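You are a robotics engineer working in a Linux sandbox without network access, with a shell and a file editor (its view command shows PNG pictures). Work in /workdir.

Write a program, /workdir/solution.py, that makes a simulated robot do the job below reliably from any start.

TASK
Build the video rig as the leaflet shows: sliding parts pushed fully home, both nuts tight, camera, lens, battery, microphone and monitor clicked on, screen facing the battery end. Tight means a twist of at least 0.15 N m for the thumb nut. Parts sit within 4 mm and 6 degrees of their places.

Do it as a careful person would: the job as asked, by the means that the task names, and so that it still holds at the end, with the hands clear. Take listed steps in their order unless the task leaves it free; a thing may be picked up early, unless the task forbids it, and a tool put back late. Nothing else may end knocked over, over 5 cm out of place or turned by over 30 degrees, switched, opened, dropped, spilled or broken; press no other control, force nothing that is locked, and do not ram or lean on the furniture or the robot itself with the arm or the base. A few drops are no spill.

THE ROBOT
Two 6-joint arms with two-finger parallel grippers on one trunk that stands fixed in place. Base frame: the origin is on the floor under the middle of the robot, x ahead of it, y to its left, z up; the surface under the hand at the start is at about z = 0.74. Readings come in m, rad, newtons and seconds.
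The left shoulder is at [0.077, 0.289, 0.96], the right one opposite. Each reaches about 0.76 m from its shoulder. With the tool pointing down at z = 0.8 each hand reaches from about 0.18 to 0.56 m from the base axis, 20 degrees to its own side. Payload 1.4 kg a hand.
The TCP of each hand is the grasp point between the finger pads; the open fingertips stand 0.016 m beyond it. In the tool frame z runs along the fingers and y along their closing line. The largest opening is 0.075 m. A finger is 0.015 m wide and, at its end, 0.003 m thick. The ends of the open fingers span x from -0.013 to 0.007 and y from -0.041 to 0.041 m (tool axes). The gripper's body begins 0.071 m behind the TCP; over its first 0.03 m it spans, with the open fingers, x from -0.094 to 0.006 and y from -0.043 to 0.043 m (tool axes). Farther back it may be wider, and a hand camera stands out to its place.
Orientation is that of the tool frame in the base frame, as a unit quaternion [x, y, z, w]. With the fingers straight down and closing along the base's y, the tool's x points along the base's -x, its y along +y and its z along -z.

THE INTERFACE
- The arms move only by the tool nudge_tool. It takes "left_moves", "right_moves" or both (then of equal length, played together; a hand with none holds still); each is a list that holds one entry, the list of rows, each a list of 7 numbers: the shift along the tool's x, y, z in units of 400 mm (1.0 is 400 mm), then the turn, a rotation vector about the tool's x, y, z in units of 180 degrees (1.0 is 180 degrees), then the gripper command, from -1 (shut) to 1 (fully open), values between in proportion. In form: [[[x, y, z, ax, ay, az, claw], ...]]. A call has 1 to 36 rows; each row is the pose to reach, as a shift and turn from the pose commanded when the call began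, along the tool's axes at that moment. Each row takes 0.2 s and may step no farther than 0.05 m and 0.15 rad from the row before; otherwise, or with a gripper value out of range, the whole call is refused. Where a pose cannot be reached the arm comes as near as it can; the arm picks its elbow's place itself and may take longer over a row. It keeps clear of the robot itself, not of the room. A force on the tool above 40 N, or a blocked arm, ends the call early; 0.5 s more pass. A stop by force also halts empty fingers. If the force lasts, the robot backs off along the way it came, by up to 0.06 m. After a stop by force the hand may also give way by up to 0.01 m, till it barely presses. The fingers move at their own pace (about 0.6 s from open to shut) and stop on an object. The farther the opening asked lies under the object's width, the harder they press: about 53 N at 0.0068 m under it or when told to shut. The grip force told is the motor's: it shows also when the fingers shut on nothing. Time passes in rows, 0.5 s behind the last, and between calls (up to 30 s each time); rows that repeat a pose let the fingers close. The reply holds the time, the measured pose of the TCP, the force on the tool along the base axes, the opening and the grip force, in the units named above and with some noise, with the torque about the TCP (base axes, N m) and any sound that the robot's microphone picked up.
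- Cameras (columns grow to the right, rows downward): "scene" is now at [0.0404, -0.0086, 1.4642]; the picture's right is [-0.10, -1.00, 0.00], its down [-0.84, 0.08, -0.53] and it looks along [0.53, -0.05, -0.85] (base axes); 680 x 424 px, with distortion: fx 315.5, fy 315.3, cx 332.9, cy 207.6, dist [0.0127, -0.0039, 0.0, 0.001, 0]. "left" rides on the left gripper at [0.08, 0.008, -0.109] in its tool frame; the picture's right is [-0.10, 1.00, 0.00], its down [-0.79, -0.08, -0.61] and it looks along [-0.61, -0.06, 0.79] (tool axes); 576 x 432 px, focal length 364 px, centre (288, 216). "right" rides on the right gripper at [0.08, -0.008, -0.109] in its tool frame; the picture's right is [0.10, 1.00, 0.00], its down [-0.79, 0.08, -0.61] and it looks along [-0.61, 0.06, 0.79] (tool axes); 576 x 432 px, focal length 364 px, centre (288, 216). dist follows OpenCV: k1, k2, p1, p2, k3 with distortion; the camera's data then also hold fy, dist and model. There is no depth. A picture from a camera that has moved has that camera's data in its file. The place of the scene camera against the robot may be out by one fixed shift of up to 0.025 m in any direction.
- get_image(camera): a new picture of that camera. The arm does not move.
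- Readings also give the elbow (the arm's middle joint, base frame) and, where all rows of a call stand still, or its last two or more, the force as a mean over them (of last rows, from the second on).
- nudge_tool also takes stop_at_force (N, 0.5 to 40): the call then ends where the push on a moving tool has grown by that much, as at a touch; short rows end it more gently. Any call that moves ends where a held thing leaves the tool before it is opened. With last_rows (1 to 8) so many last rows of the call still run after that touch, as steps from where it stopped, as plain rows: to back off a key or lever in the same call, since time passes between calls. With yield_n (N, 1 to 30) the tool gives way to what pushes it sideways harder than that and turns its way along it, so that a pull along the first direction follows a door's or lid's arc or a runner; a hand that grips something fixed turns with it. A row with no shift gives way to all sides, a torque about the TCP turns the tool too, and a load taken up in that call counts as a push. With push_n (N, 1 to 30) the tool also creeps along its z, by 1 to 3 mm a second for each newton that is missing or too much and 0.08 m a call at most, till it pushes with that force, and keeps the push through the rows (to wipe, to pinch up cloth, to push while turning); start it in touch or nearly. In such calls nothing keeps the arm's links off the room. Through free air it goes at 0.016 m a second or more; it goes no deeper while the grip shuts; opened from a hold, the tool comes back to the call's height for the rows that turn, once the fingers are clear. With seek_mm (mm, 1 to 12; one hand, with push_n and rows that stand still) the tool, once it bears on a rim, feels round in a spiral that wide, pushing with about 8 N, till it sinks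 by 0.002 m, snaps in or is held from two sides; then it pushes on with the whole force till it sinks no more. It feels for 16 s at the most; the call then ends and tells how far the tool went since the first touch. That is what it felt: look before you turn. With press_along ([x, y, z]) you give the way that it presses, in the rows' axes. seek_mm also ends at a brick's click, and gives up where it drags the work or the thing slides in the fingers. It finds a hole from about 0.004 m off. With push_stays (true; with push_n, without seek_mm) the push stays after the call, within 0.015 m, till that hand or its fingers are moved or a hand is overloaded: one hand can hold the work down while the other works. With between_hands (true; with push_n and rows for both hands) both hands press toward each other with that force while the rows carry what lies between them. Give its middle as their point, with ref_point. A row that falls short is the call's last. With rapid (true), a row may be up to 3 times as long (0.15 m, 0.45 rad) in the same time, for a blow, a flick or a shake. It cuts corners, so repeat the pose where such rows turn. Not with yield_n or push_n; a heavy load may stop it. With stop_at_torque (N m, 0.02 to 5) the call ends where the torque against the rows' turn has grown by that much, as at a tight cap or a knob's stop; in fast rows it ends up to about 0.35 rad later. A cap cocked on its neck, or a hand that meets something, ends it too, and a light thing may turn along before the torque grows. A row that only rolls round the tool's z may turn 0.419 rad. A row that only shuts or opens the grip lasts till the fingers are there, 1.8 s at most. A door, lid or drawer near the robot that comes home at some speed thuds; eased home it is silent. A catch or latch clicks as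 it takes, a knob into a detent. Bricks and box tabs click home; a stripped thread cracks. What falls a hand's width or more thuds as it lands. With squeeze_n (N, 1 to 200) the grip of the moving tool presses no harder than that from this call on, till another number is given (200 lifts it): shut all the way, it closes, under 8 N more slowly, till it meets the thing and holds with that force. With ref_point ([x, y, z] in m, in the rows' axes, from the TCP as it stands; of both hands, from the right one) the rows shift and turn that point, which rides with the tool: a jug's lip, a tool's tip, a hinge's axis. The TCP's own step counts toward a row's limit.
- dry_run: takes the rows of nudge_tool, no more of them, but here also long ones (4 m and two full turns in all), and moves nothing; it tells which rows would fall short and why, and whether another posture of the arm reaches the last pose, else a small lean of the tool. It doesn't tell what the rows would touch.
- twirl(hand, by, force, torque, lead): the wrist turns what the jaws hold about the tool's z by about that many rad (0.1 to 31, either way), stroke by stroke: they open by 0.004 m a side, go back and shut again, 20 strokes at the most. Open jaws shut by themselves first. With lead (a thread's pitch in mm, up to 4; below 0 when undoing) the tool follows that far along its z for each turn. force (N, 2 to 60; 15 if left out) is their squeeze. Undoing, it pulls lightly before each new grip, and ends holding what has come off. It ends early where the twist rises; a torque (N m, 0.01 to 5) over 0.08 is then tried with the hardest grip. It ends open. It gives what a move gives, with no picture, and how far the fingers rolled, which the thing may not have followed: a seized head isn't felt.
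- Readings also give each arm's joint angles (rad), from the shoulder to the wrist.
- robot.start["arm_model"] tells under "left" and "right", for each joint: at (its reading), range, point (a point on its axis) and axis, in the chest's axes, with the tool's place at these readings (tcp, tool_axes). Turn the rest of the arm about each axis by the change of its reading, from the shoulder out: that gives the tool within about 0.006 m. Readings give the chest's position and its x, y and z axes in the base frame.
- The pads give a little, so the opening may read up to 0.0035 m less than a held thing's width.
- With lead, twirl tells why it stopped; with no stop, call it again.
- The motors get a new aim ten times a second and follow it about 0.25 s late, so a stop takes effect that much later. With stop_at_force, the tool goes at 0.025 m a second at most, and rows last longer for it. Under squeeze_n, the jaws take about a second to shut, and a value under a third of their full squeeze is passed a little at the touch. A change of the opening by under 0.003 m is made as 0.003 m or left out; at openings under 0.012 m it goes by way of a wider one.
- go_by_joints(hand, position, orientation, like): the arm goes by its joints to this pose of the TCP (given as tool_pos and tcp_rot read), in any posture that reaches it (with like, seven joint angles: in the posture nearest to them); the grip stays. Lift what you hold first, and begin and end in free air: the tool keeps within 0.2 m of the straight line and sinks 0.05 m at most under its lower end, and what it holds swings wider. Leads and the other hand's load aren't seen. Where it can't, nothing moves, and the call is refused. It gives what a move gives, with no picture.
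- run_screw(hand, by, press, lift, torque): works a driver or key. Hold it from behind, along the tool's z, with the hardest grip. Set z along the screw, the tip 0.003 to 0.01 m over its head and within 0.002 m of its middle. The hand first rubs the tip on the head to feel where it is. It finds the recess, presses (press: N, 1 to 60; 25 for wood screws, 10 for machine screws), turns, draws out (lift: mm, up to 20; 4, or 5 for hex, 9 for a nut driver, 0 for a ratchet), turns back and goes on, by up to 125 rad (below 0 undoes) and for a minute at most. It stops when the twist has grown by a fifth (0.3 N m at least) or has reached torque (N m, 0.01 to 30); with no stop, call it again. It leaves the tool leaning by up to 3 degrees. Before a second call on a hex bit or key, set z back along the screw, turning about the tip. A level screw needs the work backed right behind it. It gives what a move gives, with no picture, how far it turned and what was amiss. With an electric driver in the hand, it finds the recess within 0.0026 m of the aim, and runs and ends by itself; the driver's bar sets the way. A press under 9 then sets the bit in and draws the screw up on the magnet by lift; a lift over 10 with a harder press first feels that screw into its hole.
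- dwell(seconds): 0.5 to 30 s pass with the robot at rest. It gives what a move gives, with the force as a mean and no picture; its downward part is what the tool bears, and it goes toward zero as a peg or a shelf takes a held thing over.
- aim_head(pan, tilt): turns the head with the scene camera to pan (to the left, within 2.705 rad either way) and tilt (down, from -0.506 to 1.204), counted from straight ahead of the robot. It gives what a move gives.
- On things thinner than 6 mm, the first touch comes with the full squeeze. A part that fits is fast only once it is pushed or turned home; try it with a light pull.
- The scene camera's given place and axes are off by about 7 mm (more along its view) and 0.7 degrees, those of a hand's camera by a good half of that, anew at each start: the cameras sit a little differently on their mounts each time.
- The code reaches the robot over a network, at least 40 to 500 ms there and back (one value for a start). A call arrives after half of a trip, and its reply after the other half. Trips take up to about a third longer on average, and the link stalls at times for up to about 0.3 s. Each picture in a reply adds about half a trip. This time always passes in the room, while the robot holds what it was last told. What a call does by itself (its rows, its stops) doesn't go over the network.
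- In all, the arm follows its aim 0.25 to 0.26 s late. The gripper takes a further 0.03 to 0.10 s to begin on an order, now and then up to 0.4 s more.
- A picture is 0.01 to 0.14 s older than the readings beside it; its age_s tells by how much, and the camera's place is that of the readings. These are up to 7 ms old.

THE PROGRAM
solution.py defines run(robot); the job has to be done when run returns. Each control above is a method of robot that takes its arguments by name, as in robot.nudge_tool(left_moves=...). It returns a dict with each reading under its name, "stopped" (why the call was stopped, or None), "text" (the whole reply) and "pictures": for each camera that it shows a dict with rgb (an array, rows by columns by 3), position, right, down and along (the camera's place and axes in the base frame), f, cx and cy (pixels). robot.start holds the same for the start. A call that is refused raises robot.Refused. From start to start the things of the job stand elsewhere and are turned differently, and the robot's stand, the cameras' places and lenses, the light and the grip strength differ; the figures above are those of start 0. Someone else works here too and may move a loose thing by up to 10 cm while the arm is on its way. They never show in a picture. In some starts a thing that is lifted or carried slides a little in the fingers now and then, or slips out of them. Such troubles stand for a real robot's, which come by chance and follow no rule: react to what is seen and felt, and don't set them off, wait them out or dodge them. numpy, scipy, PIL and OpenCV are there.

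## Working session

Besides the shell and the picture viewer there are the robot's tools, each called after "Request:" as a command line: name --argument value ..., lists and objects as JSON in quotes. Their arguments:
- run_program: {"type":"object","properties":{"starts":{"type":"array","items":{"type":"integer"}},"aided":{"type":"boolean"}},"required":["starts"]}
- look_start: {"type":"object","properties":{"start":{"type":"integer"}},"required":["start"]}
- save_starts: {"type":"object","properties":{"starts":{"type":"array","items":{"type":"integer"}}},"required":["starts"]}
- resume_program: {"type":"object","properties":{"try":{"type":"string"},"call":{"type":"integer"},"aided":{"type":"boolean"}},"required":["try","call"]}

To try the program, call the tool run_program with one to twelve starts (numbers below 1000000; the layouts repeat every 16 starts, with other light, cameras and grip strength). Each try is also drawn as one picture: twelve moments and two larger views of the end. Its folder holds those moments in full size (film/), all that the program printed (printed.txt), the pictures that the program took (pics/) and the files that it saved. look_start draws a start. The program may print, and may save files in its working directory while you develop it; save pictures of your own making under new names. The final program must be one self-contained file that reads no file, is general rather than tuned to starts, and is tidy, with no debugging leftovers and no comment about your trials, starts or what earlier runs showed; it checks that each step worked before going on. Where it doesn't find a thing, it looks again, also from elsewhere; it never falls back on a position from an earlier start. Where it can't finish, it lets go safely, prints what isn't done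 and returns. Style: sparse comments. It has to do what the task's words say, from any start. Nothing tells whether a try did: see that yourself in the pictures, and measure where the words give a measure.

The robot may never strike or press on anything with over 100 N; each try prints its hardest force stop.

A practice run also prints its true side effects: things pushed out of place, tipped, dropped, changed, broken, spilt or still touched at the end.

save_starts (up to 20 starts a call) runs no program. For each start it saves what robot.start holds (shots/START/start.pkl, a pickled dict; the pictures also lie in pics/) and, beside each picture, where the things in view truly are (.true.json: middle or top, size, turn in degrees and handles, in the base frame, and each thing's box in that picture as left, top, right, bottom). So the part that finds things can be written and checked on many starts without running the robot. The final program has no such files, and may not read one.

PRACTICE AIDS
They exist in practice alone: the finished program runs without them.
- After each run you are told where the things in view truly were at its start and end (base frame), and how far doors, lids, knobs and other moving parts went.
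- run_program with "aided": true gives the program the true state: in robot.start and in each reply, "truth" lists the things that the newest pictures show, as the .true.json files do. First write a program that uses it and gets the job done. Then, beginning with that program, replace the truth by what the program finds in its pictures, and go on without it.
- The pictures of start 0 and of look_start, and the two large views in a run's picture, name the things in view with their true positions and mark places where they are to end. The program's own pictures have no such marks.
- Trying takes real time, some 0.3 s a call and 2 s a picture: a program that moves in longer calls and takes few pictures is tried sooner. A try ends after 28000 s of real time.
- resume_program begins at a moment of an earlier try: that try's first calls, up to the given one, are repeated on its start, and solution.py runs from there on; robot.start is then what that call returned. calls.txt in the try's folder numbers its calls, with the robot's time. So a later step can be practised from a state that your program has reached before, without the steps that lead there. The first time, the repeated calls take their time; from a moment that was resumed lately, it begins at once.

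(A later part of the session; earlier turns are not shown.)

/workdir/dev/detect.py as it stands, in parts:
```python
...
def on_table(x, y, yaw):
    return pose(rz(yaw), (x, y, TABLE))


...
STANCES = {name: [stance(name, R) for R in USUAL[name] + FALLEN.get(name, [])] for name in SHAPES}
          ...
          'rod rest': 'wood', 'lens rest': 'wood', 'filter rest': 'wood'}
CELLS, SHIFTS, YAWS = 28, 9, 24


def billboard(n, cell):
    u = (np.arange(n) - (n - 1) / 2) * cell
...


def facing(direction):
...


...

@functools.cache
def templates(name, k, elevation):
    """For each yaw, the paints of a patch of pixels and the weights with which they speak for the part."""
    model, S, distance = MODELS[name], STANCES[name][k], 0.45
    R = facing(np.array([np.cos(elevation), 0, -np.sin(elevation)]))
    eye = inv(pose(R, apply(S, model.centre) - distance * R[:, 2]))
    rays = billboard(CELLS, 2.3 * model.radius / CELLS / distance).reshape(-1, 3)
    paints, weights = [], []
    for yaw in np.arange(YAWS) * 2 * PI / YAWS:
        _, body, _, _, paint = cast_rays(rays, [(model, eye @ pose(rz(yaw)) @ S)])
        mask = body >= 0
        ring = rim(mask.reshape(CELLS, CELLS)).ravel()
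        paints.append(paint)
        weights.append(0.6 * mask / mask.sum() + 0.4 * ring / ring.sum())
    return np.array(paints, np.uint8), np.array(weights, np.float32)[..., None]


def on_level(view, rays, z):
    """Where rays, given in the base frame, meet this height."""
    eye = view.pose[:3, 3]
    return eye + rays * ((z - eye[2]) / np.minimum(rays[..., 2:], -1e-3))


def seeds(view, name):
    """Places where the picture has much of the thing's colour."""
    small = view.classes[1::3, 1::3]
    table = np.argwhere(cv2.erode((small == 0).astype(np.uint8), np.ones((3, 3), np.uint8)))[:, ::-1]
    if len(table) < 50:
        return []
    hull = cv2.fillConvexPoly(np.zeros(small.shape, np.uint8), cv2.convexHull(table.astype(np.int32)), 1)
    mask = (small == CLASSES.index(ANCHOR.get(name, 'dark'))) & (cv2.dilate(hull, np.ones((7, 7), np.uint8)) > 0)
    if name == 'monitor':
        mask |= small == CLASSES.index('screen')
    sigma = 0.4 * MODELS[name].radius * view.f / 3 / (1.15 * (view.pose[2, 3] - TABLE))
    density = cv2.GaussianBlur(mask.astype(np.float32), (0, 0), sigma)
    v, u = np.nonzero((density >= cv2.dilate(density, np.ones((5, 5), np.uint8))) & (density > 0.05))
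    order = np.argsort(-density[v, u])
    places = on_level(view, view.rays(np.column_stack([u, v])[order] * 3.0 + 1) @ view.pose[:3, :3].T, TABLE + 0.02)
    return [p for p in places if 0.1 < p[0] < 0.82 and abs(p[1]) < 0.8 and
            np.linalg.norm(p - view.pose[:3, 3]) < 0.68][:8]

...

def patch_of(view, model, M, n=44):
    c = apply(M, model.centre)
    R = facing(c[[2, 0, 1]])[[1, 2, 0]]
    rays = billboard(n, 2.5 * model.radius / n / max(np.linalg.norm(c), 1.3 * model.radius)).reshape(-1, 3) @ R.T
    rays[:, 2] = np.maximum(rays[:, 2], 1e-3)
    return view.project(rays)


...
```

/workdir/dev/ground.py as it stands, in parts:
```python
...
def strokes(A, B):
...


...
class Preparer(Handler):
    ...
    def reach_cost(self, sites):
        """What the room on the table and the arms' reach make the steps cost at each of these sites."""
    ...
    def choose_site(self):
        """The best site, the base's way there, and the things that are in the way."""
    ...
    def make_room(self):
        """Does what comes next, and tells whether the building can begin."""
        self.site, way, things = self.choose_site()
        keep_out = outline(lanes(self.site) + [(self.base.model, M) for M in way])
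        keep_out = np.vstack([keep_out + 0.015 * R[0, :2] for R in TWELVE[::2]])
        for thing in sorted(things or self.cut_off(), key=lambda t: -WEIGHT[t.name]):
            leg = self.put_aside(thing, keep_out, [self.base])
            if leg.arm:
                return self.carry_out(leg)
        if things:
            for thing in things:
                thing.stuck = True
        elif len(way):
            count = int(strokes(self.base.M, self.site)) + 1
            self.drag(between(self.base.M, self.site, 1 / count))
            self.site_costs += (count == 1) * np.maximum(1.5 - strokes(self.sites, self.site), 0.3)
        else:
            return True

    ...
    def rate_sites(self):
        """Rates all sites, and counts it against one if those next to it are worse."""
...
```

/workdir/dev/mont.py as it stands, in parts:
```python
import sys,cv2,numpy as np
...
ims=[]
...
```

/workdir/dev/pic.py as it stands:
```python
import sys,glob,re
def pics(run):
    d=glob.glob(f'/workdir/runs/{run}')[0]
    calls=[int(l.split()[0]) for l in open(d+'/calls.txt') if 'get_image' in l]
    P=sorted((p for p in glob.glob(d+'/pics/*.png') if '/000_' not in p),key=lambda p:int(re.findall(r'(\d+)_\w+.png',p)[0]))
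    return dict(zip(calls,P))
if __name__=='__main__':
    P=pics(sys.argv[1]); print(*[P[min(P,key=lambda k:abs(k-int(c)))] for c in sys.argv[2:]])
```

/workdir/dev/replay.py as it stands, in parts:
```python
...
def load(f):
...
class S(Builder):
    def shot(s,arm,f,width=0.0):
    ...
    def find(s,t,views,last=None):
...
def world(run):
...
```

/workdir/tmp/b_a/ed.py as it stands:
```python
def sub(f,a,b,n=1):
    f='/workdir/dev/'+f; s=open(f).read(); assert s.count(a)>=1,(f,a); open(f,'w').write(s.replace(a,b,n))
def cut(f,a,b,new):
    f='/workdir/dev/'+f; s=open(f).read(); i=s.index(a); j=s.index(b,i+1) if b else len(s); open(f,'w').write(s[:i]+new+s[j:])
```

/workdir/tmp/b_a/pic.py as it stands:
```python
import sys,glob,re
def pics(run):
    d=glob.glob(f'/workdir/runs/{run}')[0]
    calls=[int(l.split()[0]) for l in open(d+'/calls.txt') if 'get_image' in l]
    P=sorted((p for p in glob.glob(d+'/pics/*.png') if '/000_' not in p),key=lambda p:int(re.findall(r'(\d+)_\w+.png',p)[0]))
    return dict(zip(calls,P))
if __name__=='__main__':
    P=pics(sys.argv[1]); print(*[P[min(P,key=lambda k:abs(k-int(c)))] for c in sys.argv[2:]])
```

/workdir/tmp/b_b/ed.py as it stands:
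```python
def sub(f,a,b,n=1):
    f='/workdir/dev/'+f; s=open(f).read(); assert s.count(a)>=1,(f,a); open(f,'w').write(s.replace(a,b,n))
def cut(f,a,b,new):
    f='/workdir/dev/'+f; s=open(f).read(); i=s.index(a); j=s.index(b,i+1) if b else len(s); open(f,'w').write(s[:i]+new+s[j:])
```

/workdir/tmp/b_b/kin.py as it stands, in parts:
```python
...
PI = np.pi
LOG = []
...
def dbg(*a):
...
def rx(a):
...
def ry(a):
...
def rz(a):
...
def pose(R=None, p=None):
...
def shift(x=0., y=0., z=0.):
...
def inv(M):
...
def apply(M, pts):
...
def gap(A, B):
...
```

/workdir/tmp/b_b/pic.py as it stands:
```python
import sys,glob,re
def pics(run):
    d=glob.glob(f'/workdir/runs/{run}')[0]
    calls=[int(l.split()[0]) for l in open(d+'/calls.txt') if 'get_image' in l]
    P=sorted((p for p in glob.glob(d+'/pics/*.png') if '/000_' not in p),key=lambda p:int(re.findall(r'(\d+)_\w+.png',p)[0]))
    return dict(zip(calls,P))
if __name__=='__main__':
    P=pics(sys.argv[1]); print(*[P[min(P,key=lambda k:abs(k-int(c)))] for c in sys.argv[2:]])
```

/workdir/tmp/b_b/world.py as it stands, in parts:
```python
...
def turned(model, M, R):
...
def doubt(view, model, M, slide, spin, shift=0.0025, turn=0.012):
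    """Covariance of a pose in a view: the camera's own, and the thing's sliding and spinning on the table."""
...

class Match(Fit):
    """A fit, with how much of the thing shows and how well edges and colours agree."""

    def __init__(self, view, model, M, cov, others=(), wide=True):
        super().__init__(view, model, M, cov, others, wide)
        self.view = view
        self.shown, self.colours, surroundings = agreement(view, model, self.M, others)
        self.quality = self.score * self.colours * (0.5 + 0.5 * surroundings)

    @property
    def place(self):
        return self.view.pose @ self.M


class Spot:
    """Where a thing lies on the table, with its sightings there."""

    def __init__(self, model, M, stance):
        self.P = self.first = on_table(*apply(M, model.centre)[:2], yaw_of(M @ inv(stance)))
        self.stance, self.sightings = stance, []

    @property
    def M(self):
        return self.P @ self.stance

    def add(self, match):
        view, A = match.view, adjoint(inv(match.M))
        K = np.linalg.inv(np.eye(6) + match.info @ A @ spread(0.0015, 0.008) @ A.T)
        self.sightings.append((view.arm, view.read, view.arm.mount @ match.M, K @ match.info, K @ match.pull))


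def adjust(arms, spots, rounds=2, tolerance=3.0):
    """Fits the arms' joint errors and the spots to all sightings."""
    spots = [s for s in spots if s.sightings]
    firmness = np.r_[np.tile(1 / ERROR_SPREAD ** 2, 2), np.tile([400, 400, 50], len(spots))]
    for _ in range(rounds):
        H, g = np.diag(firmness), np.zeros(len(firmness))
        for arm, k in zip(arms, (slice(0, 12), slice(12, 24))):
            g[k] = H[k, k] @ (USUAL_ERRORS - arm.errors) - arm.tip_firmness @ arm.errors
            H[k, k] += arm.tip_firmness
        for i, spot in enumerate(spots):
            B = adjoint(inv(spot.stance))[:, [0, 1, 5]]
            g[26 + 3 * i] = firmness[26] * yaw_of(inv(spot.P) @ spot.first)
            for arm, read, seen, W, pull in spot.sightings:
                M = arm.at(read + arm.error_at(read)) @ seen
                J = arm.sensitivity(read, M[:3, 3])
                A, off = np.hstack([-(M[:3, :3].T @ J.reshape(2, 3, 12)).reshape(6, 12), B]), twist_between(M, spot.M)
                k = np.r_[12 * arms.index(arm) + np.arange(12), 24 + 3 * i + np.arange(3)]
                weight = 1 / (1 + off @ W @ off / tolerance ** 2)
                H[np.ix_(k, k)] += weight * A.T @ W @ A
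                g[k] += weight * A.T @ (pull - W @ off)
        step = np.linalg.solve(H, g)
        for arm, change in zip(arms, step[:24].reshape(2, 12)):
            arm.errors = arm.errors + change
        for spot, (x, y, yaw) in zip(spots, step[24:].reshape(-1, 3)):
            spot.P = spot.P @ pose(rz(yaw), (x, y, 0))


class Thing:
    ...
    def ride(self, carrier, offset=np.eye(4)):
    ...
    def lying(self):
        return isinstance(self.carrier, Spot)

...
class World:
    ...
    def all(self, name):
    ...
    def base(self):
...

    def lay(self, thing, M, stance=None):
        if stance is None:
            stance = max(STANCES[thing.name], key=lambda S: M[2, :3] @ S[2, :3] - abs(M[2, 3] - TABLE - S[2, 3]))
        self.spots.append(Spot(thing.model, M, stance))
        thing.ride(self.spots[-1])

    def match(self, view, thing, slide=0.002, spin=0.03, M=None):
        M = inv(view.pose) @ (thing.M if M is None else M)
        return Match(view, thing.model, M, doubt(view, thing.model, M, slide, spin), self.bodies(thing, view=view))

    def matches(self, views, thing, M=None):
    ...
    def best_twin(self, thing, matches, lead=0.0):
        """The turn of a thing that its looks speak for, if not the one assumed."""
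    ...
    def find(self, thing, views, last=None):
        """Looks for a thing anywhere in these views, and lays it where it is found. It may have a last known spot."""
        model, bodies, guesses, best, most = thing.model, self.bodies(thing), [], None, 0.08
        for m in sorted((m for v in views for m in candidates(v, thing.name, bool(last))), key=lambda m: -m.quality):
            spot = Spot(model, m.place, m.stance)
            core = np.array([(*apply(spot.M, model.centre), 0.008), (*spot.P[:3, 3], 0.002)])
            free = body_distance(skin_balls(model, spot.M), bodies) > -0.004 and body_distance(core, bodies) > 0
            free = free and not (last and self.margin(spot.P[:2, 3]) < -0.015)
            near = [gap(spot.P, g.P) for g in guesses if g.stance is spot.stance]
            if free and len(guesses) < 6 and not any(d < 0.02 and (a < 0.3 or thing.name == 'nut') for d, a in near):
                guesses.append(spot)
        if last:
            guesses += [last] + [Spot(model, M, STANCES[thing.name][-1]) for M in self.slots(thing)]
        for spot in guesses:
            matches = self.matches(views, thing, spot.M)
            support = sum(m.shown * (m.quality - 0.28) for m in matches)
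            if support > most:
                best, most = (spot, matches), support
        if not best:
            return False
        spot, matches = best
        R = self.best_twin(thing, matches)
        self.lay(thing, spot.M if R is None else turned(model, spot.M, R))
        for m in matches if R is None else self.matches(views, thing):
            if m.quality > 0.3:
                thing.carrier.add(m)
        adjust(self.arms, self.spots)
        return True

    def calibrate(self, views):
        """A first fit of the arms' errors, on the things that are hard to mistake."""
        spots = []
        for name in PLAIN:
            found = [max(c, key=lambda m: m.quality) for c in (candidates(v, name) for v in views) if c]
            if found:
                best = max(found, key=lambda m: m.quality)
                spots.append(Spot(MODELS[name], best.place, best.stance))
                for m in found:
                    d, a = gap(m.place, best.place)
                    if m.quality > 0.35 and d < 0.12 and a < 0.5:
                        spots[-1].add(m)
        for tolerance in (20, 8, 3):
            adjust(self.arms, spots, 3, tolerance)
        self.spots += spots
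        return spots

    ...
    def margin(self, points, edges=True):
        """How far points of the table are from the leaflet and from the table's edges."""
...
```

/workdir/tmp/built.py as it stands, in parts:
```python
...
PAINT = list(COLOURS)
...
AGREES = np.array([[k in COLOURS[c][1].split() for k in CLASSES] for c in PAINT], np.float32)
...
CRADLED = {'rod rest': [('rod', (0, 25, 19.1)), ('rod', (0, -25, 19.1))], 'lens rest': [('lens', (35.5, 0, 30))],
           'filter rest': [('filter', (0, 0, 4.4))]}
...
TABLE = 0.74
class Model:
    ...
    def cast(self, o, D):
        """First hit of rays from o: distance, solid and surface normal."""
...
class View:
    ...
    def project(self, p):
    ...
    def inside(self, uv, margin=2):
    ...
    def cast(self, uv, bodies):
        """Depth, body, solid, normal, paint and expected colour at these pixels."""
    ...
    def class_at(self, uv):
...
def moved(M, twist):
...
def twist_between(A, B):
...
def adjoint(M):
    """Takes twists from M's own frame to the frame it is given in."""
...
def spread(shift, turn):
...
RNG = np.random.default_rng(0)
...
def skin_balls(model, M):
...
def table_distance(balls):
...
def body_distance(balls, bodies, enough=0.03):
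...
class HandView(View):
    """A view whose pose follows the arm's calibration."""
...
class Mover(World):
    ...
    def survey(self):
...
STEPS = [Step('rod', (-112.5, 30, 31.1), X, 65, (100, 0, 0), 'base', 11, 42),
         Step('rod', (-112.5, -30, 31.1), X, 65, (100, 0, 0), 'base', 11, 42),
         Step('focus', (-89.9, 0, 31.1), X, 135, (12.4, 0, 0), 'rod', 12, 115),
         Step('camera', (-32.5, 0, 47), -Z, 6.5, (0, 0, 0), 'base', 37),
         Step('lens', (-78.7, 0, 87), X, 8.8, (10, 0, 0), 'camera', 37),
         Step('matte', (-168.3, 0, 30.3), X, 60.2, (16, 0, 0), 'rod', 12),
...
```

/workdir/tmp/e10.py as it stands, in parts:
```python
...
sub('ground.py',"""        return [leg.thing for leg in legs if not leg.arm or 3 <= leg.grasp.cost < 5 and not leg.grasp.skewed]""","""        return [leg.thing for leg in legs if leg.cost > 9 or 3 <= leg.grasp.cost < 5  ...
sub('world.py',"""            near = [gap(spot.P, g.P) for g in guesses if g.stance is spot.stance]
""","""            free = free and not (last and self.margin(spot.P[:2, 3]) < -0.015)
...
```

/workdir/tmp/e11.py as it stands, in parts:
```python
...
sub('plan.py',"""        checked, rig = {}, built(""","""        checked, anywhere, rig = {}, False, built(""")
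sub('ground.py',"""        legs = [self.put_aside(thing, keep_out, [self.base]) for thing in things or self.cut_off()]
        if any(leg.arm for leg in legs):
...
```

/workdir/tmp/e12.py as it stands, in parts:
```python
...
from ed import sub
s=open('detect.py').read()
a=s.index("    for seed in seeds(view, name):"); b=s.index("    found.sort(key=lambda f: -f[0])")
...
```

```bash
cd /workdir/dev; python - <<'E'
from pic import pics
P=pics('049_start114'); print([k for k in P if k>835])
E
python mont.py /workdir/tmp/m.jpg 3 0.8 1 $(python pic.py 049_start114 843 845 847 885 888 891)
```

```text
[843, 845, 847, 850, 852, 854, 856, 858, 860, 863, 865, 868, 870, 872, 874, 876, 878, 881, 883, 887, 889, 891, 893, 895, 897, 899, 901, 903, 906, 908, 911, 913, 915, 917, 919, 921, 924, 926, 929, 931, 933, 936, 938, 940, 942, 944, 946, 949, 951, 954, 956, 958, 960, 962, 964, 967, 969, 972, 974, 976, 978, 980, 982, 984, 986, 988, 991, 993, 996, 998, 1000, 1002, 1004, 1006, 1009, 1011]
```

View /workdir/tmp/m.jpg

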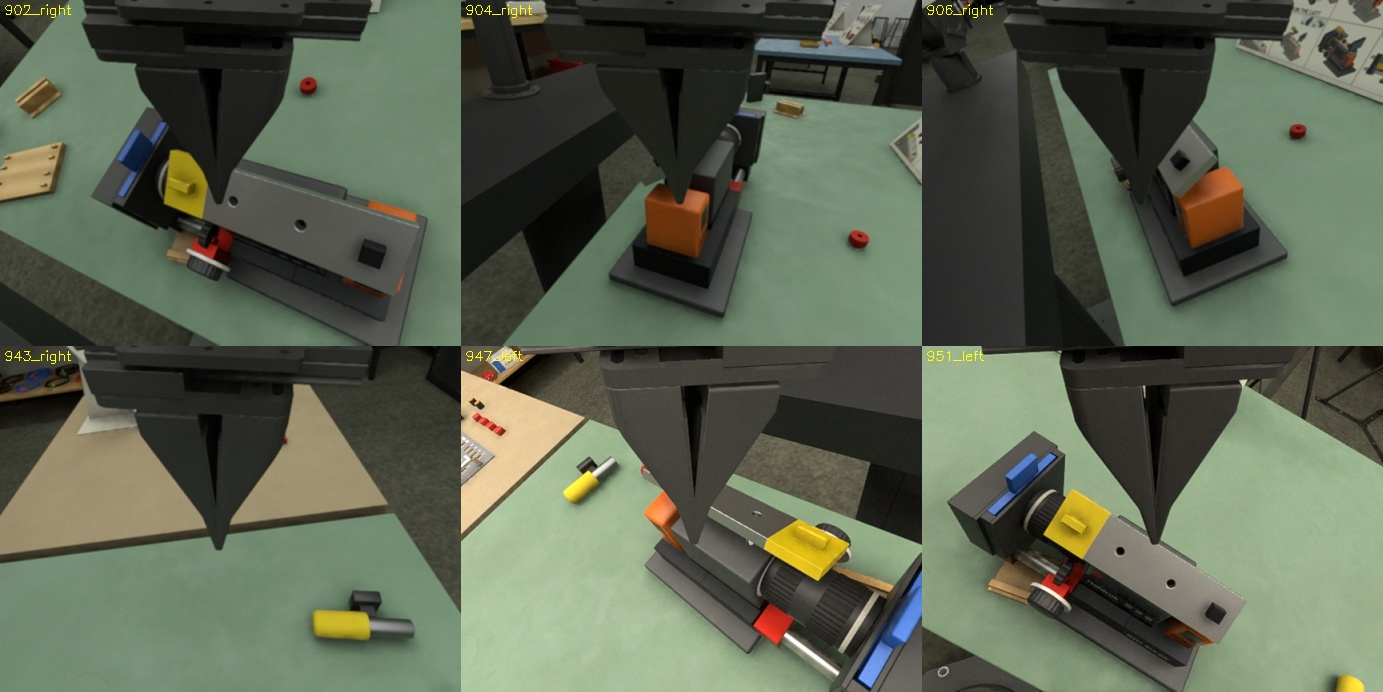

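```bash
cd /workdir/dev; grep -n "^def \|^X, Y" kin.py; grep -n "def unit" -A4 kin.py; grep -n "def pose" -A8 kin.py;  grep -n "def rexp" -A8 kin.py; grep -n "def apply" -A4 kin.py; cat sdata.py; python - <<'E'
import pickle
T=pickle.load(open('truths16.pkl','rb')); print(T[2] if not isinstance(T[2],list) else T[2][:3])
E
grep -n "site\|DONE" /workdir/runs/049_start114/log.txt
```

```text
9:def dbg(*a):
16:def shot(view, bodies):
20:X, Y, Z = np.eye(3)
23:def rx(a):
28:def ry(a):
33:def rz(a):
38:def rexp(v):
46:def rlog(R):
54:def pose(R=None, p=None):
63:def shift(x=0., y=0., z=0.):
67:def inv(M):
71:def apply(M, pts):
75:def unit(v):
80:def wrap(a):
92:def root(side):
96:def chain(side, q):
110:def fk(side, q):
114:def jacobian(side, q, point=None):
119:def ik_all(side, M):
138:def slack(q):
144:def between(A, B, t):
148:def gap(A, B):
152:def line(A, B, step=0.01, turn=0.06):
75:def unit(v):
76-    v = np.asarray(v, float)
77-    return v / np.linalg.norm(v)
78-
79-
54:def pose(R=None, p=None):
55-    M = np.eye(4)
56-    if R is not None:
57-        M[:3, :3] = R
58-    if p is not None:
59-        M[:3, 3] = p
60-    return M
61-
62-
38:def rexp(v):
39-    a = np.sqrt(v[0] ** 2 + v[1] ** 2 + v[2] ** 2)
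40-    if a < 1e-12:
41-        return np.eye(3)
42-    K = np.array([[0, -v[2], v[1]], [v[2], 0, -v[0]], [-v[1], v[0], 0]]) / a
43-    return np.eye(3) + np.sin(a) * K + (1 - np.cos(a)) * K @ K
44-
45-
46-def rlog(R):
71:def apply(M, pts):
72-    return np.asarray(pts) @ M[:3, :3].T + M[:3, 3]
73-
74-
75-def unit(v):
import sys; sys.path.insert(0,'/workdir/dev')
from world import *
from data import NAMES,true_pose,draw,sheet
import pickle,glob,time
class Fake:
    def __init__(s,start): s.start=start
def survey(s,cls=World):
    st,log=pickle.load(open(glob.glob(f'/workdir/runs/01[345]_start{s}/log.pkl')[0],'rb'))
    w=cls(Fake(st)); V=[]
    for a in w.arms:
        side=a.side; L=[l for l in log if l['side']==side]
        a.mount=find_mount(side,[(View(st['pictures'][side]),0.075)]+[(View(l['pic']),l['width']) for l in L[:2]],a.mount)
        V+=[HandView(a,l['pic'],l['read'],l['width']) for l in L[:-1]]
    T={}
    for l in log:
        for t in l['truth']:
            if t['name'] in NAMES: T[t['name'],tuple(np.round(t['centre'],2))]=t
    return w,V,[true_pose(t) for t in T.values()]
def errors(w,T):
    out=[]
    for t in w.things:
        if not t.carrier: out.append(t.name+':MISSING'); continue
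        c=[(np.linalg.norm(t.centre-apply(M,t.model.centre)),M) for n,M in T if n==t.name]
        if not c: out.append(t.name+':?'); continue
        d,M=min(c,key=lambda c:c[0]); a=gap(M,t.M)[1]
        if t.name in('rod','filter','battery') or 'rest' in t.name: a=min(a,gap(M@pose(rz(PI)),t.M)[1])
        if t.name=='nut': a=0
        out.append(f"{t.name[:5]}:{d*1000:.0f}/{np.degrees(a):.0f}")
    return ' '.join(out)
if __name__=='__main__':
  for s in map(int,sys.argv[1:]):
    w,V,T=survey(s); t0=time.time()
    first=w.calibrate(V); w.things=[Thing(n) for n in KINDS]; w.take_stock(V)
    w.spots=[p for p in w.spots if p not in first]; adjust(w.arms,w.spots,3); w.map_table(V)
    print(s,round(time.time()-t0),errors(w,T)); print('   edge',round(min(w.from_edge(t.centre) for t in w.things if t.carrier),3),w.from_edge(np.array([[0.2,0],[0.4,-0.5],[0.4,0.6]])).round(2))
[('base', array([[-0.64278761,  0.76604444,  0.        ,  0.49      ],
       [-0.76604444, -0.64278761,  0.        ,  0.093     ],
       [ 0.        ,  0.        ,  1.        ,  0.74      ],
       [ 0.        ,  0.        ,  0.        ,  1.        ]])), ('rod', array([[-0.42261826, -0.90630779,  0.        ,  0.275     ],
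       [ 0.90630779, -0.42261826,  0.        ,  0.323     ],
       [ 0.        ,  0.        ,  1.        ,  0.759     ],
       [ 0.        ,  0.        ,  0.        ,  1.        ]])), ('rod', array([[-0.42261826, -0.90630779,  0.        ,  0.32      ],
       [ 0.90630779, -0.42261826,  0.        ,  0.344     ],
       [ 0.        ,  0.        ,  1.        ,  0.759     ],
       [ 0.        ,  0.        ,  0.        ,  1.        ]]))]
1:38 DONE 71.7 survey
2:38 site 7.5 inf [ 492.   92. -130.] [420. -80. -90.] ['monitor']
11:58 site 6.3 inf [ 492.   92. -130.] [420. -80. -90.] []
23:78 site 5.7 inf [ 474.   49. -119.] [420. -80. -90.] []
36:99 site 5.2 inf [ 459.    9. -110.] [420. -80. -90.] []
48:119 site 4.7 inf [ 440.  -33. -100.] [420. -80. -90.] []
61:139 site 6.4 8.3 [422. -77. -91.] [ 420. -100.  -60.] ['camera', 'lens']
71:165 site 5.2 8.4 [423. -77. -91.] [ 420. -100.  -60.] ['lens']
79:186 site 4.0 9.6 [423. -77. -91.] [ 420. -100.  -60.] []
95:210 site 3.5 8.6 [426. -87. -76.] [ 380. -120.  -70.] []
104:226 site 3.2 10.2 [ 406. -103.  -76.] [ 380. -120.  -70.] []
114:243 site 4.5 10.4 [ 385. -120.  -73.] [ 380. -120.  -70.] []
120:256 site 5.1 10.4 [ 385. -120.  -73.] [ 420. -100.  -60.] []
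131:274 site 6.2 9.0 [ 421. -107.  -59.] [ 420. -100.  -60.] []
138:290 site 6.8 9.0 [ 421. -100.  -59.] [ 360. -120.  -70.] []
152:311 site 6.4 10.7 [ 394. -113.  -67.] [ 360. -120.  -70.] []
164:330 site 7.1 7.8 [ 367. -124.  -73.] [ 320. -140.  -90.] ['battery']
172:351 site 5.9 7.8 [ 367. -124.  -73.] [ 320. -140.  -90.] []
188:374 site 5.6 6.9 [ 348. -135.  -85.] [ 320. -140.  -90.] []
202:395 site 3.3 3.3 [ 325. -143.  -93.] [ 325. -143.  -93.] []
203:395 DONE 708.2 room
235:440 DONE 800.7 rod
268:487 DONE 894.9 rod
303:537 DONE 994.1 focus
361:616 DONE 1154.1 camera
391:663 DONE 1253.0 lens
419:699 DONE 1324.0 matte
459:759 DONE 1454.8 battery
487:795 DONE 1529.7 filter
```

```bash
cd /workdir/runs; for r in 043* 045* 049*; do echo -n "$r:$(grep -c ' site ' $r/log.txt)/$(grep ' site ' $r/log.txt | sed 's/.*\] \[\(.*\)\] \[.*/\1/' | uniq | wc -l)/$(grep 'room$' $r/log.txt | cut -d' ' -f3) "; done; echo; for r in 049_start11[0-9] 049_start10[89]; do echo $r $(grep ' site ' $r/log.txt | awk '{print $3"/"$4}'); done
```

```text
043_start80:14/2/781.6 043_start81:11/3/525.1 043_start82:8/2/391.4 043_start83:4/2/232.3 043_start84:4/2/236.2 043_start85:5/2/295.9 043_start86:10/3/525.8 043_start87:6/2/251.0 043_start88:3/2/190.9 043_start89:4/2/233.1 043_start90:4/2/208.0 043_start91:11/2/537.8 045_start100:4/2/222.4 045_start105:4/2/233.8 045_start106:4/2/219.9 045_start107:10/2/521.8 045_start92:7/2/341.3 045_start93:4/2/211.8 045_start94:6/2/283.7 045_start95:6/3/290.4 045_start96:16/6/619.9 045_start97:10/2/455.6 045_start98:8/2/457.0 045_start99:4/2/248.6 049_start108:8/3/386.4 049_start109:8/2/349.5 049_start110:7/2/330.9 049_start111:7/3/333.7 049_start112:0/0/ 049_start113:10/2/433.6 049_start114:19/7/708.2 049_start115:10/2/519.8 049_start116:4/2/250.9 049_start117:4/2/205.5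 049_start118:9/3/467.7 049_start119:6/2/301.8 
049_start110 4.9/51.2 3.7/51.2 2.5/50.0 2.5/50.0 2.5/50.0 2.0/28.0 0.5/0.5
049_start111 5.2/inf 4.0/inf 4.0/inf 3.5/inf 2.8/inf 2.3/inf 0.6/0.6
049_start112
049_start113 5.2/62.4 4.0/64.9 3.6/inf 3.2/inf 2.7/inf 2.3/inf 1.9/inf 1.6/inf 1.3/1.6 0.1/0.1
049_start114 7.5/inf 6.3/inf 5.7/inf 5.2/inf 4.7/inf 6.4/8.3 5.2/8.4 4.0/9.6 3.5/8.6 3.2/10.2 4.5/10.4 5.1/10.4 6.2/9.0 6.8/9.0 6.4/10.7 7.1/7.8 5.9/7.8 5.6/6.9 3.3/3.3
049_start115 8.6/44.5 7.4/43.3 6.2/42.1 5.6/46.7 5.1/inf 4.6/inf 4.0/inf 3.4/inf 2.9/inf 1.1/1.1
049_start116 4.0/8.3 2.8/8.3 2.3/3.7 1.0/1.0
049_start117 10.6/inf 10.2/inf 9.6/15.2 7.9/7.9
049_start118 7.0/inf 5.8/inf 4.6/inf 4.0/inf 3.5/inf 2.9/inf 2.9/inf 2.5/inf 0.8/0.8
049_start119 16.7/inf 15.5/inf 15.1/inf 14.6/inf 15.8/inf 11.5/11.5
049_start108 8.2/inf 7.0/inf 5.8/inf 5.4/43.3 4.9/inf 5.9/inf 4.7/inf 1.4/1.4
049_start109 4.7/19.3 4.2/inf 3.7/inf 3.2/inf 2.7/46.0 2.2/46.8 2.2/46.8 0.4/0.4
```

```bash
cd /workdir/dev; python - <<'E'
from ed import *
sub('ground.py','''        self.site, way, things = self.choose_site()
''','''        self.site, way, things = self.choose_site()
        if len(way) and self.reach_cost(way[-1:])[0] > self.site_costs[strokes(self.sites, self.site).argmin()] + 1.5:
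            return self.rate_sites()
''')
sub('detect.py','''def patch_of(view, model, M, n=44):''','''@functools.cache
def aspects(model):
    """As seen along each of the ways: points spread over what shows of a model, their paints, and its area."""
    found = []
    for way in WAYS:
        eye, rays = model.centre - way, billboard(40, model.radius / 20).reshape(-1, 3) @ facing(way).T
        depth, solid, _ = model.cast(eye, rays)
        hit = np.flatnonzero(np.isfinite(depth))
        i = hit[np.linspace(0, len(hit) - 1, 48).astype(int)]
        found.append((eye + rays[i] * depth[i, None] - model.centre, model.paint[solid[i]], len(hit)))
    points, paints, areas = (np.array(a) for a in zip(*found))
    return points, paints, areas / areas.mean()


class Surprise:
    """How much better each paint would explain each third pixel of a view than the known bodies do."""

    def __init__(self, view, bodies, margin):
        uv = np.stack(np.meshgrid(np.arange(1, view.w, 3), np.arange(1, view.h, 3)), -1)
        self.view, self.shape, uv = view, uv.shape[:2], uv.reshape(-1, 2)
        self.depth, body, _, _, paint, _ = view.cast(uv, bodies)
        ground, seen = on_level(view, view.rays(uv) @ view.pose[:3, :3].T, TABLE), view.class_at(uv)
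        paint[(body < 0) & (margin(ground[:, :2]) < 0.01)] = PAINT.index('open')
        self.gain = AGREES[:, seen] - AGREES[paint, seen]

    def explained(self, model, centres, turns, stride=1):
        """How much of it the model explains in each of these poses."""
        points, paints, areas = aspects(model)
        c, R = apply(inv(self.view.pose), centres), self.view.pose[:3, :3].T @ turns
        k = ((c[:, None] @ R)[:, 0] @ WAYS.T).argmax(1)
        P = c[:, None] + points[:, ::stride][k] @ R.transpose(0, 2, 1)
        uv = self.view.project(P)
        i = np.ravel_multi_index(np.moveaxis(uv[..., ::-1] / 3, -1, 0).astype(int), self.shape, 'clip')
        shown = self.view.inside(uv) & (P[..., 2] > 0.03) & (P[..., 2] < self.depth[i])
        return areas[k] * np.mean(self.gain[paints[:, ::stride][k], i] * shown, 1)


def tumbled_poses(surprises, model, middle):
    """The poses around a point, turned any way, in which a model explains the most."""
    def score(*poses):
        return sum(s.explained(model, *poses) for s in surprises)

    centres = np.r_[middle[:2], TABLE] + RNG.uniform((-0.17, -0.17, 0), (0.17, 0.17, 0.18), (30000, 3))
    turns = Rot.from_quat(RNG.normal(size=(len(centres), 4))).as_matrix()
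    scores = score(centres, turns, 5)
    for count, step in ((600, 1), (200, 0.5), (60, 0.25)):
        best = np.argsort(-scores)[:count]
        centres, turns = centres[best], turns[best]
        scores = score(centres, turns)
        for _ in range(25):
            change = step * RNG.normal(size=(2, count, 3)) * RNG.exponential(size=(2, count, 1))
            c, R = centres + 0.008 * change[0], turns @ Rot.from_rotvec(0.5 * change[1]).as_matrix()
            new = score(c, R)
            better = new > scores
            centres[better], turns[better], scores[better] = c[better], R[better], new[better]
    found = []
    for k in np.argsort(-scores):
        M = pose(turns[k], centres[k] - turns[k] @ model.centre)
        if scores[k] > max(0.6 * scores.max(), 0.2) and all(gap(M, other)[1] > 0.3 for other in found):
            found.append(M)
    dbg('  tumbled', scores.max().round(2), len(found))
    return found[:10]


def patch_of(view, model, M, n=44):''')
sub('detect.py','''CELLS, SHIFTS, YAWS = 28, 9, 24
''','''CELLS, SHIFTS, YAWS = 28, 9, 24
WAYS = np.array([rz(2.4 * k) @ ry(np.arccos(z)) @ Z for k, z in enumerate(np.linspace(-0.995, 0.995, 200))])
''')
sub('world.py','''def adjust(arms, spots''','''class Perch:
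    """Where a thing has come to rest aslant, or on other things."""

    def __init__(self, M):
        self.M = M

    def add(self, match):
        self.M = match.place


def adjust(arms, spots''')
sub('world.py','''class Match(Fit):''','''def wobble(model, slide, turn):
    """Covariance of a pose that may shift and turn any way about the thing's middle."""
    A = adjoint(shift(*model.centre))
    return A @ spread(slide, turn) @ A.T


class Match(Fit):''')
sub('world.py','return isinstance(self.carrier, Spot)','return isinstance(self.carrier, (Spot, Perch))')
sub('world.py','''    def lay(self, thing, M, stance=None):
''','''    def lay(self, thing, M, stance=None):
        if isinstance(thing.carrier, Perch):
            return thing.ride(Perch(M))
''')
sub('world.py','''        return Match(view, thing.model, M, doubt(view, thing.model, M, slide, spin), self.bodies(thing, view=view))
''','''        cov = doubt(view, thing.model, M, slide, spin)
        if isinstance(thing.carrier, Perch):
            cov += wobble(thing.model, slide, spin)
        return Match(view, thing.model, M, cov, self.bodies(thing, view=view))
''')
sub('world.py','''    def calibrate(self, views):''','''    def refit(self, thing, views, M):
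        """The pose near M, flat or not, that suits all these views."""
        cov = wobble(thing.model, 0.005, 0.15)
        for view in views * 2:
            P = inv(view.pose) @ M
            both = cov + doubt(view, thing.model, P, 0, 0)
            match = Match(view, thing.model, P, both, self.bodies(thing, view=view))
            if match.quality > 0.25:
                share = cov @ np.linalg.inv(both)
                M = moved(M, share @ twist_between(P, match.M))
                cov = cov - share @ (both - match.cov) @ share.T + wobble(thing.model, 0.001, 0.03)
        return M

    def find_perch(self, thing, views, last):
        """Looks for a thing around its last spot in any pose, and takes one that is clearly better than its own."""
        model, middle, bodies = thing.model, apply(last.M, thing.model.centre), self.bodies(thing)
        views = [v for v in views if np.linalg.norm(v.pose[:3, 3] - middle) < 0.6]
        best, most = None, 0.25 + 1.3 * max(support(self.matches(views, thing)), 0)
        for M in tumbled_poses([Surprise(v, self.bodies(thing, view=v), self.margin) for v in views], model, middle):
            clearest = sorted(self.matches(views, thing, M), key=lambda m: -m.shown * m.quality)[:3]
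            M = self.refit(thing, [m.view for m in clearest], M)
            balls, matches = skin_balls(model, M), self.matches(views, thing, M)
            dbg('  perch', apply(M, model.centre) * 1000, M[2, :3] * 10, round(support(matches), 2), round(most, 2), round(1000 * min(table_distance(balls), body_distance(balls, bodies)), 1))
            if support(matches) > most and abs(min(table_distance(balls), body_distance(balls, bodies))) < 0.01:
                R = self.best_twin(thing, matches)
                best, most = M if R is None else turned(model, M, R), support(matches)
        if best is not None:
            thing.ride(Perch(best))
        return best is not None

    def calibrate(self, views):''')
sub('world.py','''class Spot:''','''def support(matches):
    return sum(m.shown * (m.quality - 0.28) for m in matches)


class Spot:''')
sub('world.py','''            support = sum(m.shown * (m.quality - 0.28) for m in matches)
            if support > most:
                best, most = (spot, matches), support
''','''            if support(matches) > most:
                best, most = (spot, matches), support(matches)
''')
E
cat > perchtest.py <<'E'
from replay import *
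import kin
np.set_printoptions(precision=1,suppress=True,linewidth=170)
w,n=world('049_start114'); w.survey()
P=pics('049_start114'); A={a.side:a for a in w.arms}
def V(calls):
    out=[]
    for c in calls:
        a=A['left' if 'left' in P[c] else 'right']; out.append(HandView(a,*w.shot(a,P[c])))
    return out
w.lay(w.base,on_table(0.325,-0.143,np.radians(-93)))
for s in STEPS[:8]:
    t=next(t for t in w.all(s.name) if t.lying); t.ride(w.base,s.place); w.done[s]=t
allv=V([c for c in P if 835<c<927])
m=w.all('monitor')[0]; sp=m.carrier; m.carrier=None; print(w.find(m,allv,sp),m.centre)
pl=w.all('plate')[0]
kin.LOG[:]=[sys.stdout]
for lo,hi in ((835,848),(884,892),(927,934),(835,884),(884,927)):
    pl.carrier=None; w.lay(pl,w.base.M@STEPS[8].place); v=V([c for c in P if lo<c<hi]); t0=time.time()
    print(w.find_perch(pl,v,pl.carrier),pl.centre*1000,pl.M[2,:3]*10,round(time.time()-t0,1))
E
sed -n 5,18p kin.py; export OMP_NUM_THREADS=1 OPENBLAS_NUM_THREADS=1; python perchtest.py
```

```text
LOG = []
STAMP = []


def dbg(*a):
    print(*(f() for f in STAMP), *a, file=LOG[0] if LOG else None, flush=True)


SHOTS = []


def shot(view, bodies):
    if SHOTS: SHOTS[0](view, bodies)

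True [0.3 0.5 0.8]
  tumbled 0.3 19
  perch [321.4 -65.8 806.4] [-8.4  1.4 -5.3] 0.04 0.25 -18.3
  perch [327.3 -36.3 800.6] [-9.8 -1.2 -1.5] 0.01 0.25 -26.4
  perch [317.2 -90.8 818.4] [-5.   6.1  6.1] -0.01 0.25 -28.1
  perch [335.1  25.6 820.5] [-5.1  2.9 -8.1] -0.04 0.25 -12.4
  perch [333.2 -79.9 802.3] [-4.5 -7.4 -5. ] 0 0.25 -21.4
  perch [328.4 -64.5 788.8] [-9.  -4.1 -1.7] 0 0.25 -37.3
  perch [318.4 -57.8 797.4] [-9.7  1.6  1.7] -0.03 0.25 -31.2
  perch [314.3 -81.9 811.9] [-6.3  7.5  2.2] -0.02 0.25 -27.3
  perch [319.1  10.7 802.8] [-8.2 -3.9  4.3] -0.11 0.25 -19.8
  perch [309.9 -40.9 791.6] [-9.7 -1.6  1.6] -0.04 0.25 -37.1
False [ 326.7 -110.5  748.8] [ 0.  0. 10.] 2.8
  tumbled 1.03 4
  perch [ 315.1 -110.9  879.2] [-0.   5.8  8.2] 0.58 0.25 0.0
  perch [ 319.4 -111.2  873.3] [ 0.  -5.9 -8.1] 0.62 0.58 1.7
  perch [330.9 -26.2 795.3] [-9.6  1.8 -1.9] -0.25 0.62 -31.6
  perch [ 321.5 -108.2  865.7] [-1.5  5.4  8.3] 0.17 0.62 -13.8
True [ 319.4 -111.2  873.3] [ 0.  -5.9 -8.1] 2.7
  tumbled 1.27 13
  perch [ 316.9 -113.8  877.8] [-0.1 -6.2 -7.9] 0.6 0.25 6.8
  perch [ 312.3 -113.   882.6] [0.  5.5 8.3] 0.63 0.6 4.2
  perch [330.8 -98.2 862.7] [-0.5  9.8  1.7] -0.11 0.63 -19.3
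  perch [ 311.8 -112.6  882.9] [0.  5.5 8.3] 0.63 0.63 5.0
  perch [ 313.1 -112.7  880.7] [0.  5.5 8.3] 0.63 0.63 2.5
  perch [ 301.1 -121.9  903.6] [-1.9 -9.2 -3.3] -0.03 0.63 19.6
  perch [ 334.9 -109.3  873.4] [ 1.3 -9.7  2.2] -0.25 0.63 -10.3
  perch [ 305.  -116.3  895.6] [-3.4 -4.8 -8.1] 0.16 0.63 11.3
  perch [ 316.8 -112.2  875.1] [-0.  -5.8 -8.2] 0.65 0.63 4.5
  perch [ 333.8 -100.6  865.8] [ 0.1  9.7 -2.2] -0.25 0.65 -12.7
True [ 316.8 -112.2  875.1] [-0.  -5.8 -8.2] 6.7
  tumbled 1.58 9
  perch [ 320.  -112.4  881.3] [-0.6 -6.  -8. ] 0.84 0.25 8.1
  perch [ 312.4 -111.1  884.8] [-0.   5.8  8.2] 0.87 0.84 6.3
  perch [ 314.4 -111.   874.4] [-0.2 -5.6 -8.3] 0.91 0.87 4.3
  perch [ 310.9 -111.6  881.8] [-0.2  5.7  8.2] 0.8 0.91 4.3
  perch [ 314.  -107.5  886.4] [-0.3  5.9  8. ] 0.81 0.91 7.1
  perch [ 315.  -112.9  876.2] [-0.1 -6.1 -7.9] 0.92 0.91 5.3
  perch [ 305.5 -114.3  869.3] [4.5 8.5 2.8] -0.63 0.92 -17.4
  perch [315.7 -96.4 873. ] [1.3 5.9 8. ] -0.05 0.92 -6.0
  perch [ 311.3 -110.9  882.1] [-0.2  5.4  8.4] 0.79 0.92 4.6
True [ 315.  -112.9  876.2] [-0.1 -6.1 -7.9] 9.5
  tumbled 1.51 16
  perch [ 319.  -112.6  874.6] [-0.1 -5.6 -8.3] 1.23 0.25 2.8
  perch [ 317.9 -112.7  874.5] [ 0.1 -5.9 -8.1] 1.18 1.23 3.4
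  perch [ 316.4 -112.7  875.8] [ 0.  -5.8 -8.1] 1.19 1.23 5.3
  perch [337.5 -94.1 826.5] [-6.7 -7.4 -1. ] -0.4 1.23 -25.2
  perch [330.1 -54.4 795. ] [-9.9 -1.5  0.6] -0.39 1.23 -33.7
  perch [313.8 -14.4 796.8] [-9.4 -3.3  1.2] -0.54 1.23 -32.0
  perch [324.4 -31.4 783. ] [-9.2 -2.1 -3.2] -0.45 1.23 -41.1
  perch [328.6 -90.  809.6] [-7.6  6.5 -1.1] -0.19 1.23 -26.7
  perch [ 326.4 -108.   863.1] [-3.1  5.   8.1] -0.11 1.23 -18.5
  perch [333.3 -87.5 808.3] [-7.6  6.4 -1.3] -0.13 1.23 -22.3
True [ 319.  -112.6  874.6] [-0.1 -5.6 -8.3] 11.8
```

```bash
cd /workdir/dev; python - <<'E'
from ed import *
cut('world.py','    def find_perch(','    def calibrate(','''    def find_perch(self, thing, views, last):
        """Looks for a thing around its last spot in any pose, and takes one that is clearly better than its own."""
        model, middle, bodies = thing.model, apply(last.M, thing.model.centre), self.bodies(thing)
        views = [v for v in views if np.linalg.norm(v.pose[:3, 3] - middle) < 0.6]
        best, most = None, 0.25 + 1.3 * max(support(self.matches(views, thing)), 0)
        for M in tumbled_poses([Surprise(v, self.bodies(thing, view=v), self.margin) for v in views], model, middle):
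            clearest = sorted(self.matches(views, thing, M), key=lambda m: -m.shown * m.quality)[:3]
            M = self.refit(thing, [m.view for m in clearest], M)
            if thing.name in ('rod', 'lens'):
                M = turned(model, M, rx(-np.arctan2(M[2, 1], M[2, 2])))
            balls, matches = skin_balls(model, M), self.matches(views, thing, M)
            worth = support(matches) * (0.85 + 0.15 * max(M[2, :3] @ S[2, :3] for S in STANCES[thing.name]))
            dbg('  perch', apply(M, model.centre) * 1000, M[2, :3] * 10, round(worth, 2), round(most, 2), round(1000 * min(table_distance(balls), body_distance(balls, bodies)), 1))
            if worth > most and abs(min(table_distance(balls), body_distance(balls, bodies))) < 0.01:
                R = self.best_twin(thing, matches)
                best, most = M if R is None else turned(model, M, R), worth
        if best is not None:
            thing.ride(Perch(best))
        return best is not None

''')
E
cat > perchtest2.py <<'E'
from replay import *
import kin,io
np.set_printoptions(precision=1,suppress=True,linewidth=170)
for run in sys.argv[1:]:
    w,n=world(run); w.survey(); out=[]; t0=time.time()
    for t in w.things:
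        if not t.loose or t.name in CRADLED: continue
        sp,M=t.carrier,t.M; c=t.centre
        over=w.find_perch(t,w.views,sp); t.carrier=None
        far=shift(0,-0.36*np.sign(c[1]),0)@M; w.lay(t,far); fp=w.find_perch(t,w.views,t.carrier); fp=fp and np.linalg.norm(t.centre-c)>0.03; t.carrier=None
        w.lay(t,shift(0.05,0.05,0)@M); ok=w.find_perch(t,w.views,t.carrier)
        a=gap(M,t.M)[1]
        if t.name in('rod','filter','battery'): a=min(a,gap(M@pose(rz(PI)),t.M)[1])
        if t.name=='nut': a=np.arccos(t.M[2,2])
        out.append(f"{t.name[:4]}:"+(f"{np.linalg.norm(t.centre-c)*1000:.0f}/{np.degrees(a):.0f}" if ok else '-')+'!OVER'*over+'!FP'*int(fp))
        t.ride(sp)
    print(n,round(time.time()-t0),*out,flush=True)
E
export OMP_NUM_THREADS=1 OPENBLAS_NUM_THREADS=1; (python perchtest2.py 049_start108 049_start109 > /workdir/tmp/a.txt 2>&1 &) ; python perchtest.py | grep -v perch; python perchtest2.py 049_start110; sleep 60; cat /workdir/tmp/a.txt
```

```text
True [0.3 0.5 0.8]
  tumbled 0.3 19
False [ 326.7 -110.5  748.8] [ 0.  0. 10.] 2.6
  tumbled 1.03 4
True [ 315.1 -110.9  879.2] [-0.   5.8  8.2] 2.7
  tumbled 1.27 13
True [ 313.1 -112.7  880.7] [0.  5.5 8.3] 6.5
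  tumbled 1.58 9
True [ 312.4 -111.1  884.8] [-0.   5.8  8.2] 9.1
  tumbled 1.51 16
True [ 319.  -112.6  874.6] [-0.1 -5.6 -8.3] 11.2
110 166 plat:5/1 focu:4/1 batt:3/1 mic:3/1 came:2/1 matt:2/0 moni:5/1 nut:3/1 nut:7/1 rod:11/2 rod:6/1!FP filt:2/1 lens:6/0
108 165 plat:5/2 focu:2/0 batt:2/2 mic:4/2 came:7/1 matt:2/0 moni:2/1 nut:2/179 nut:2/172 rod:- rod:27/14 filt:3/0 lens:9/1
```

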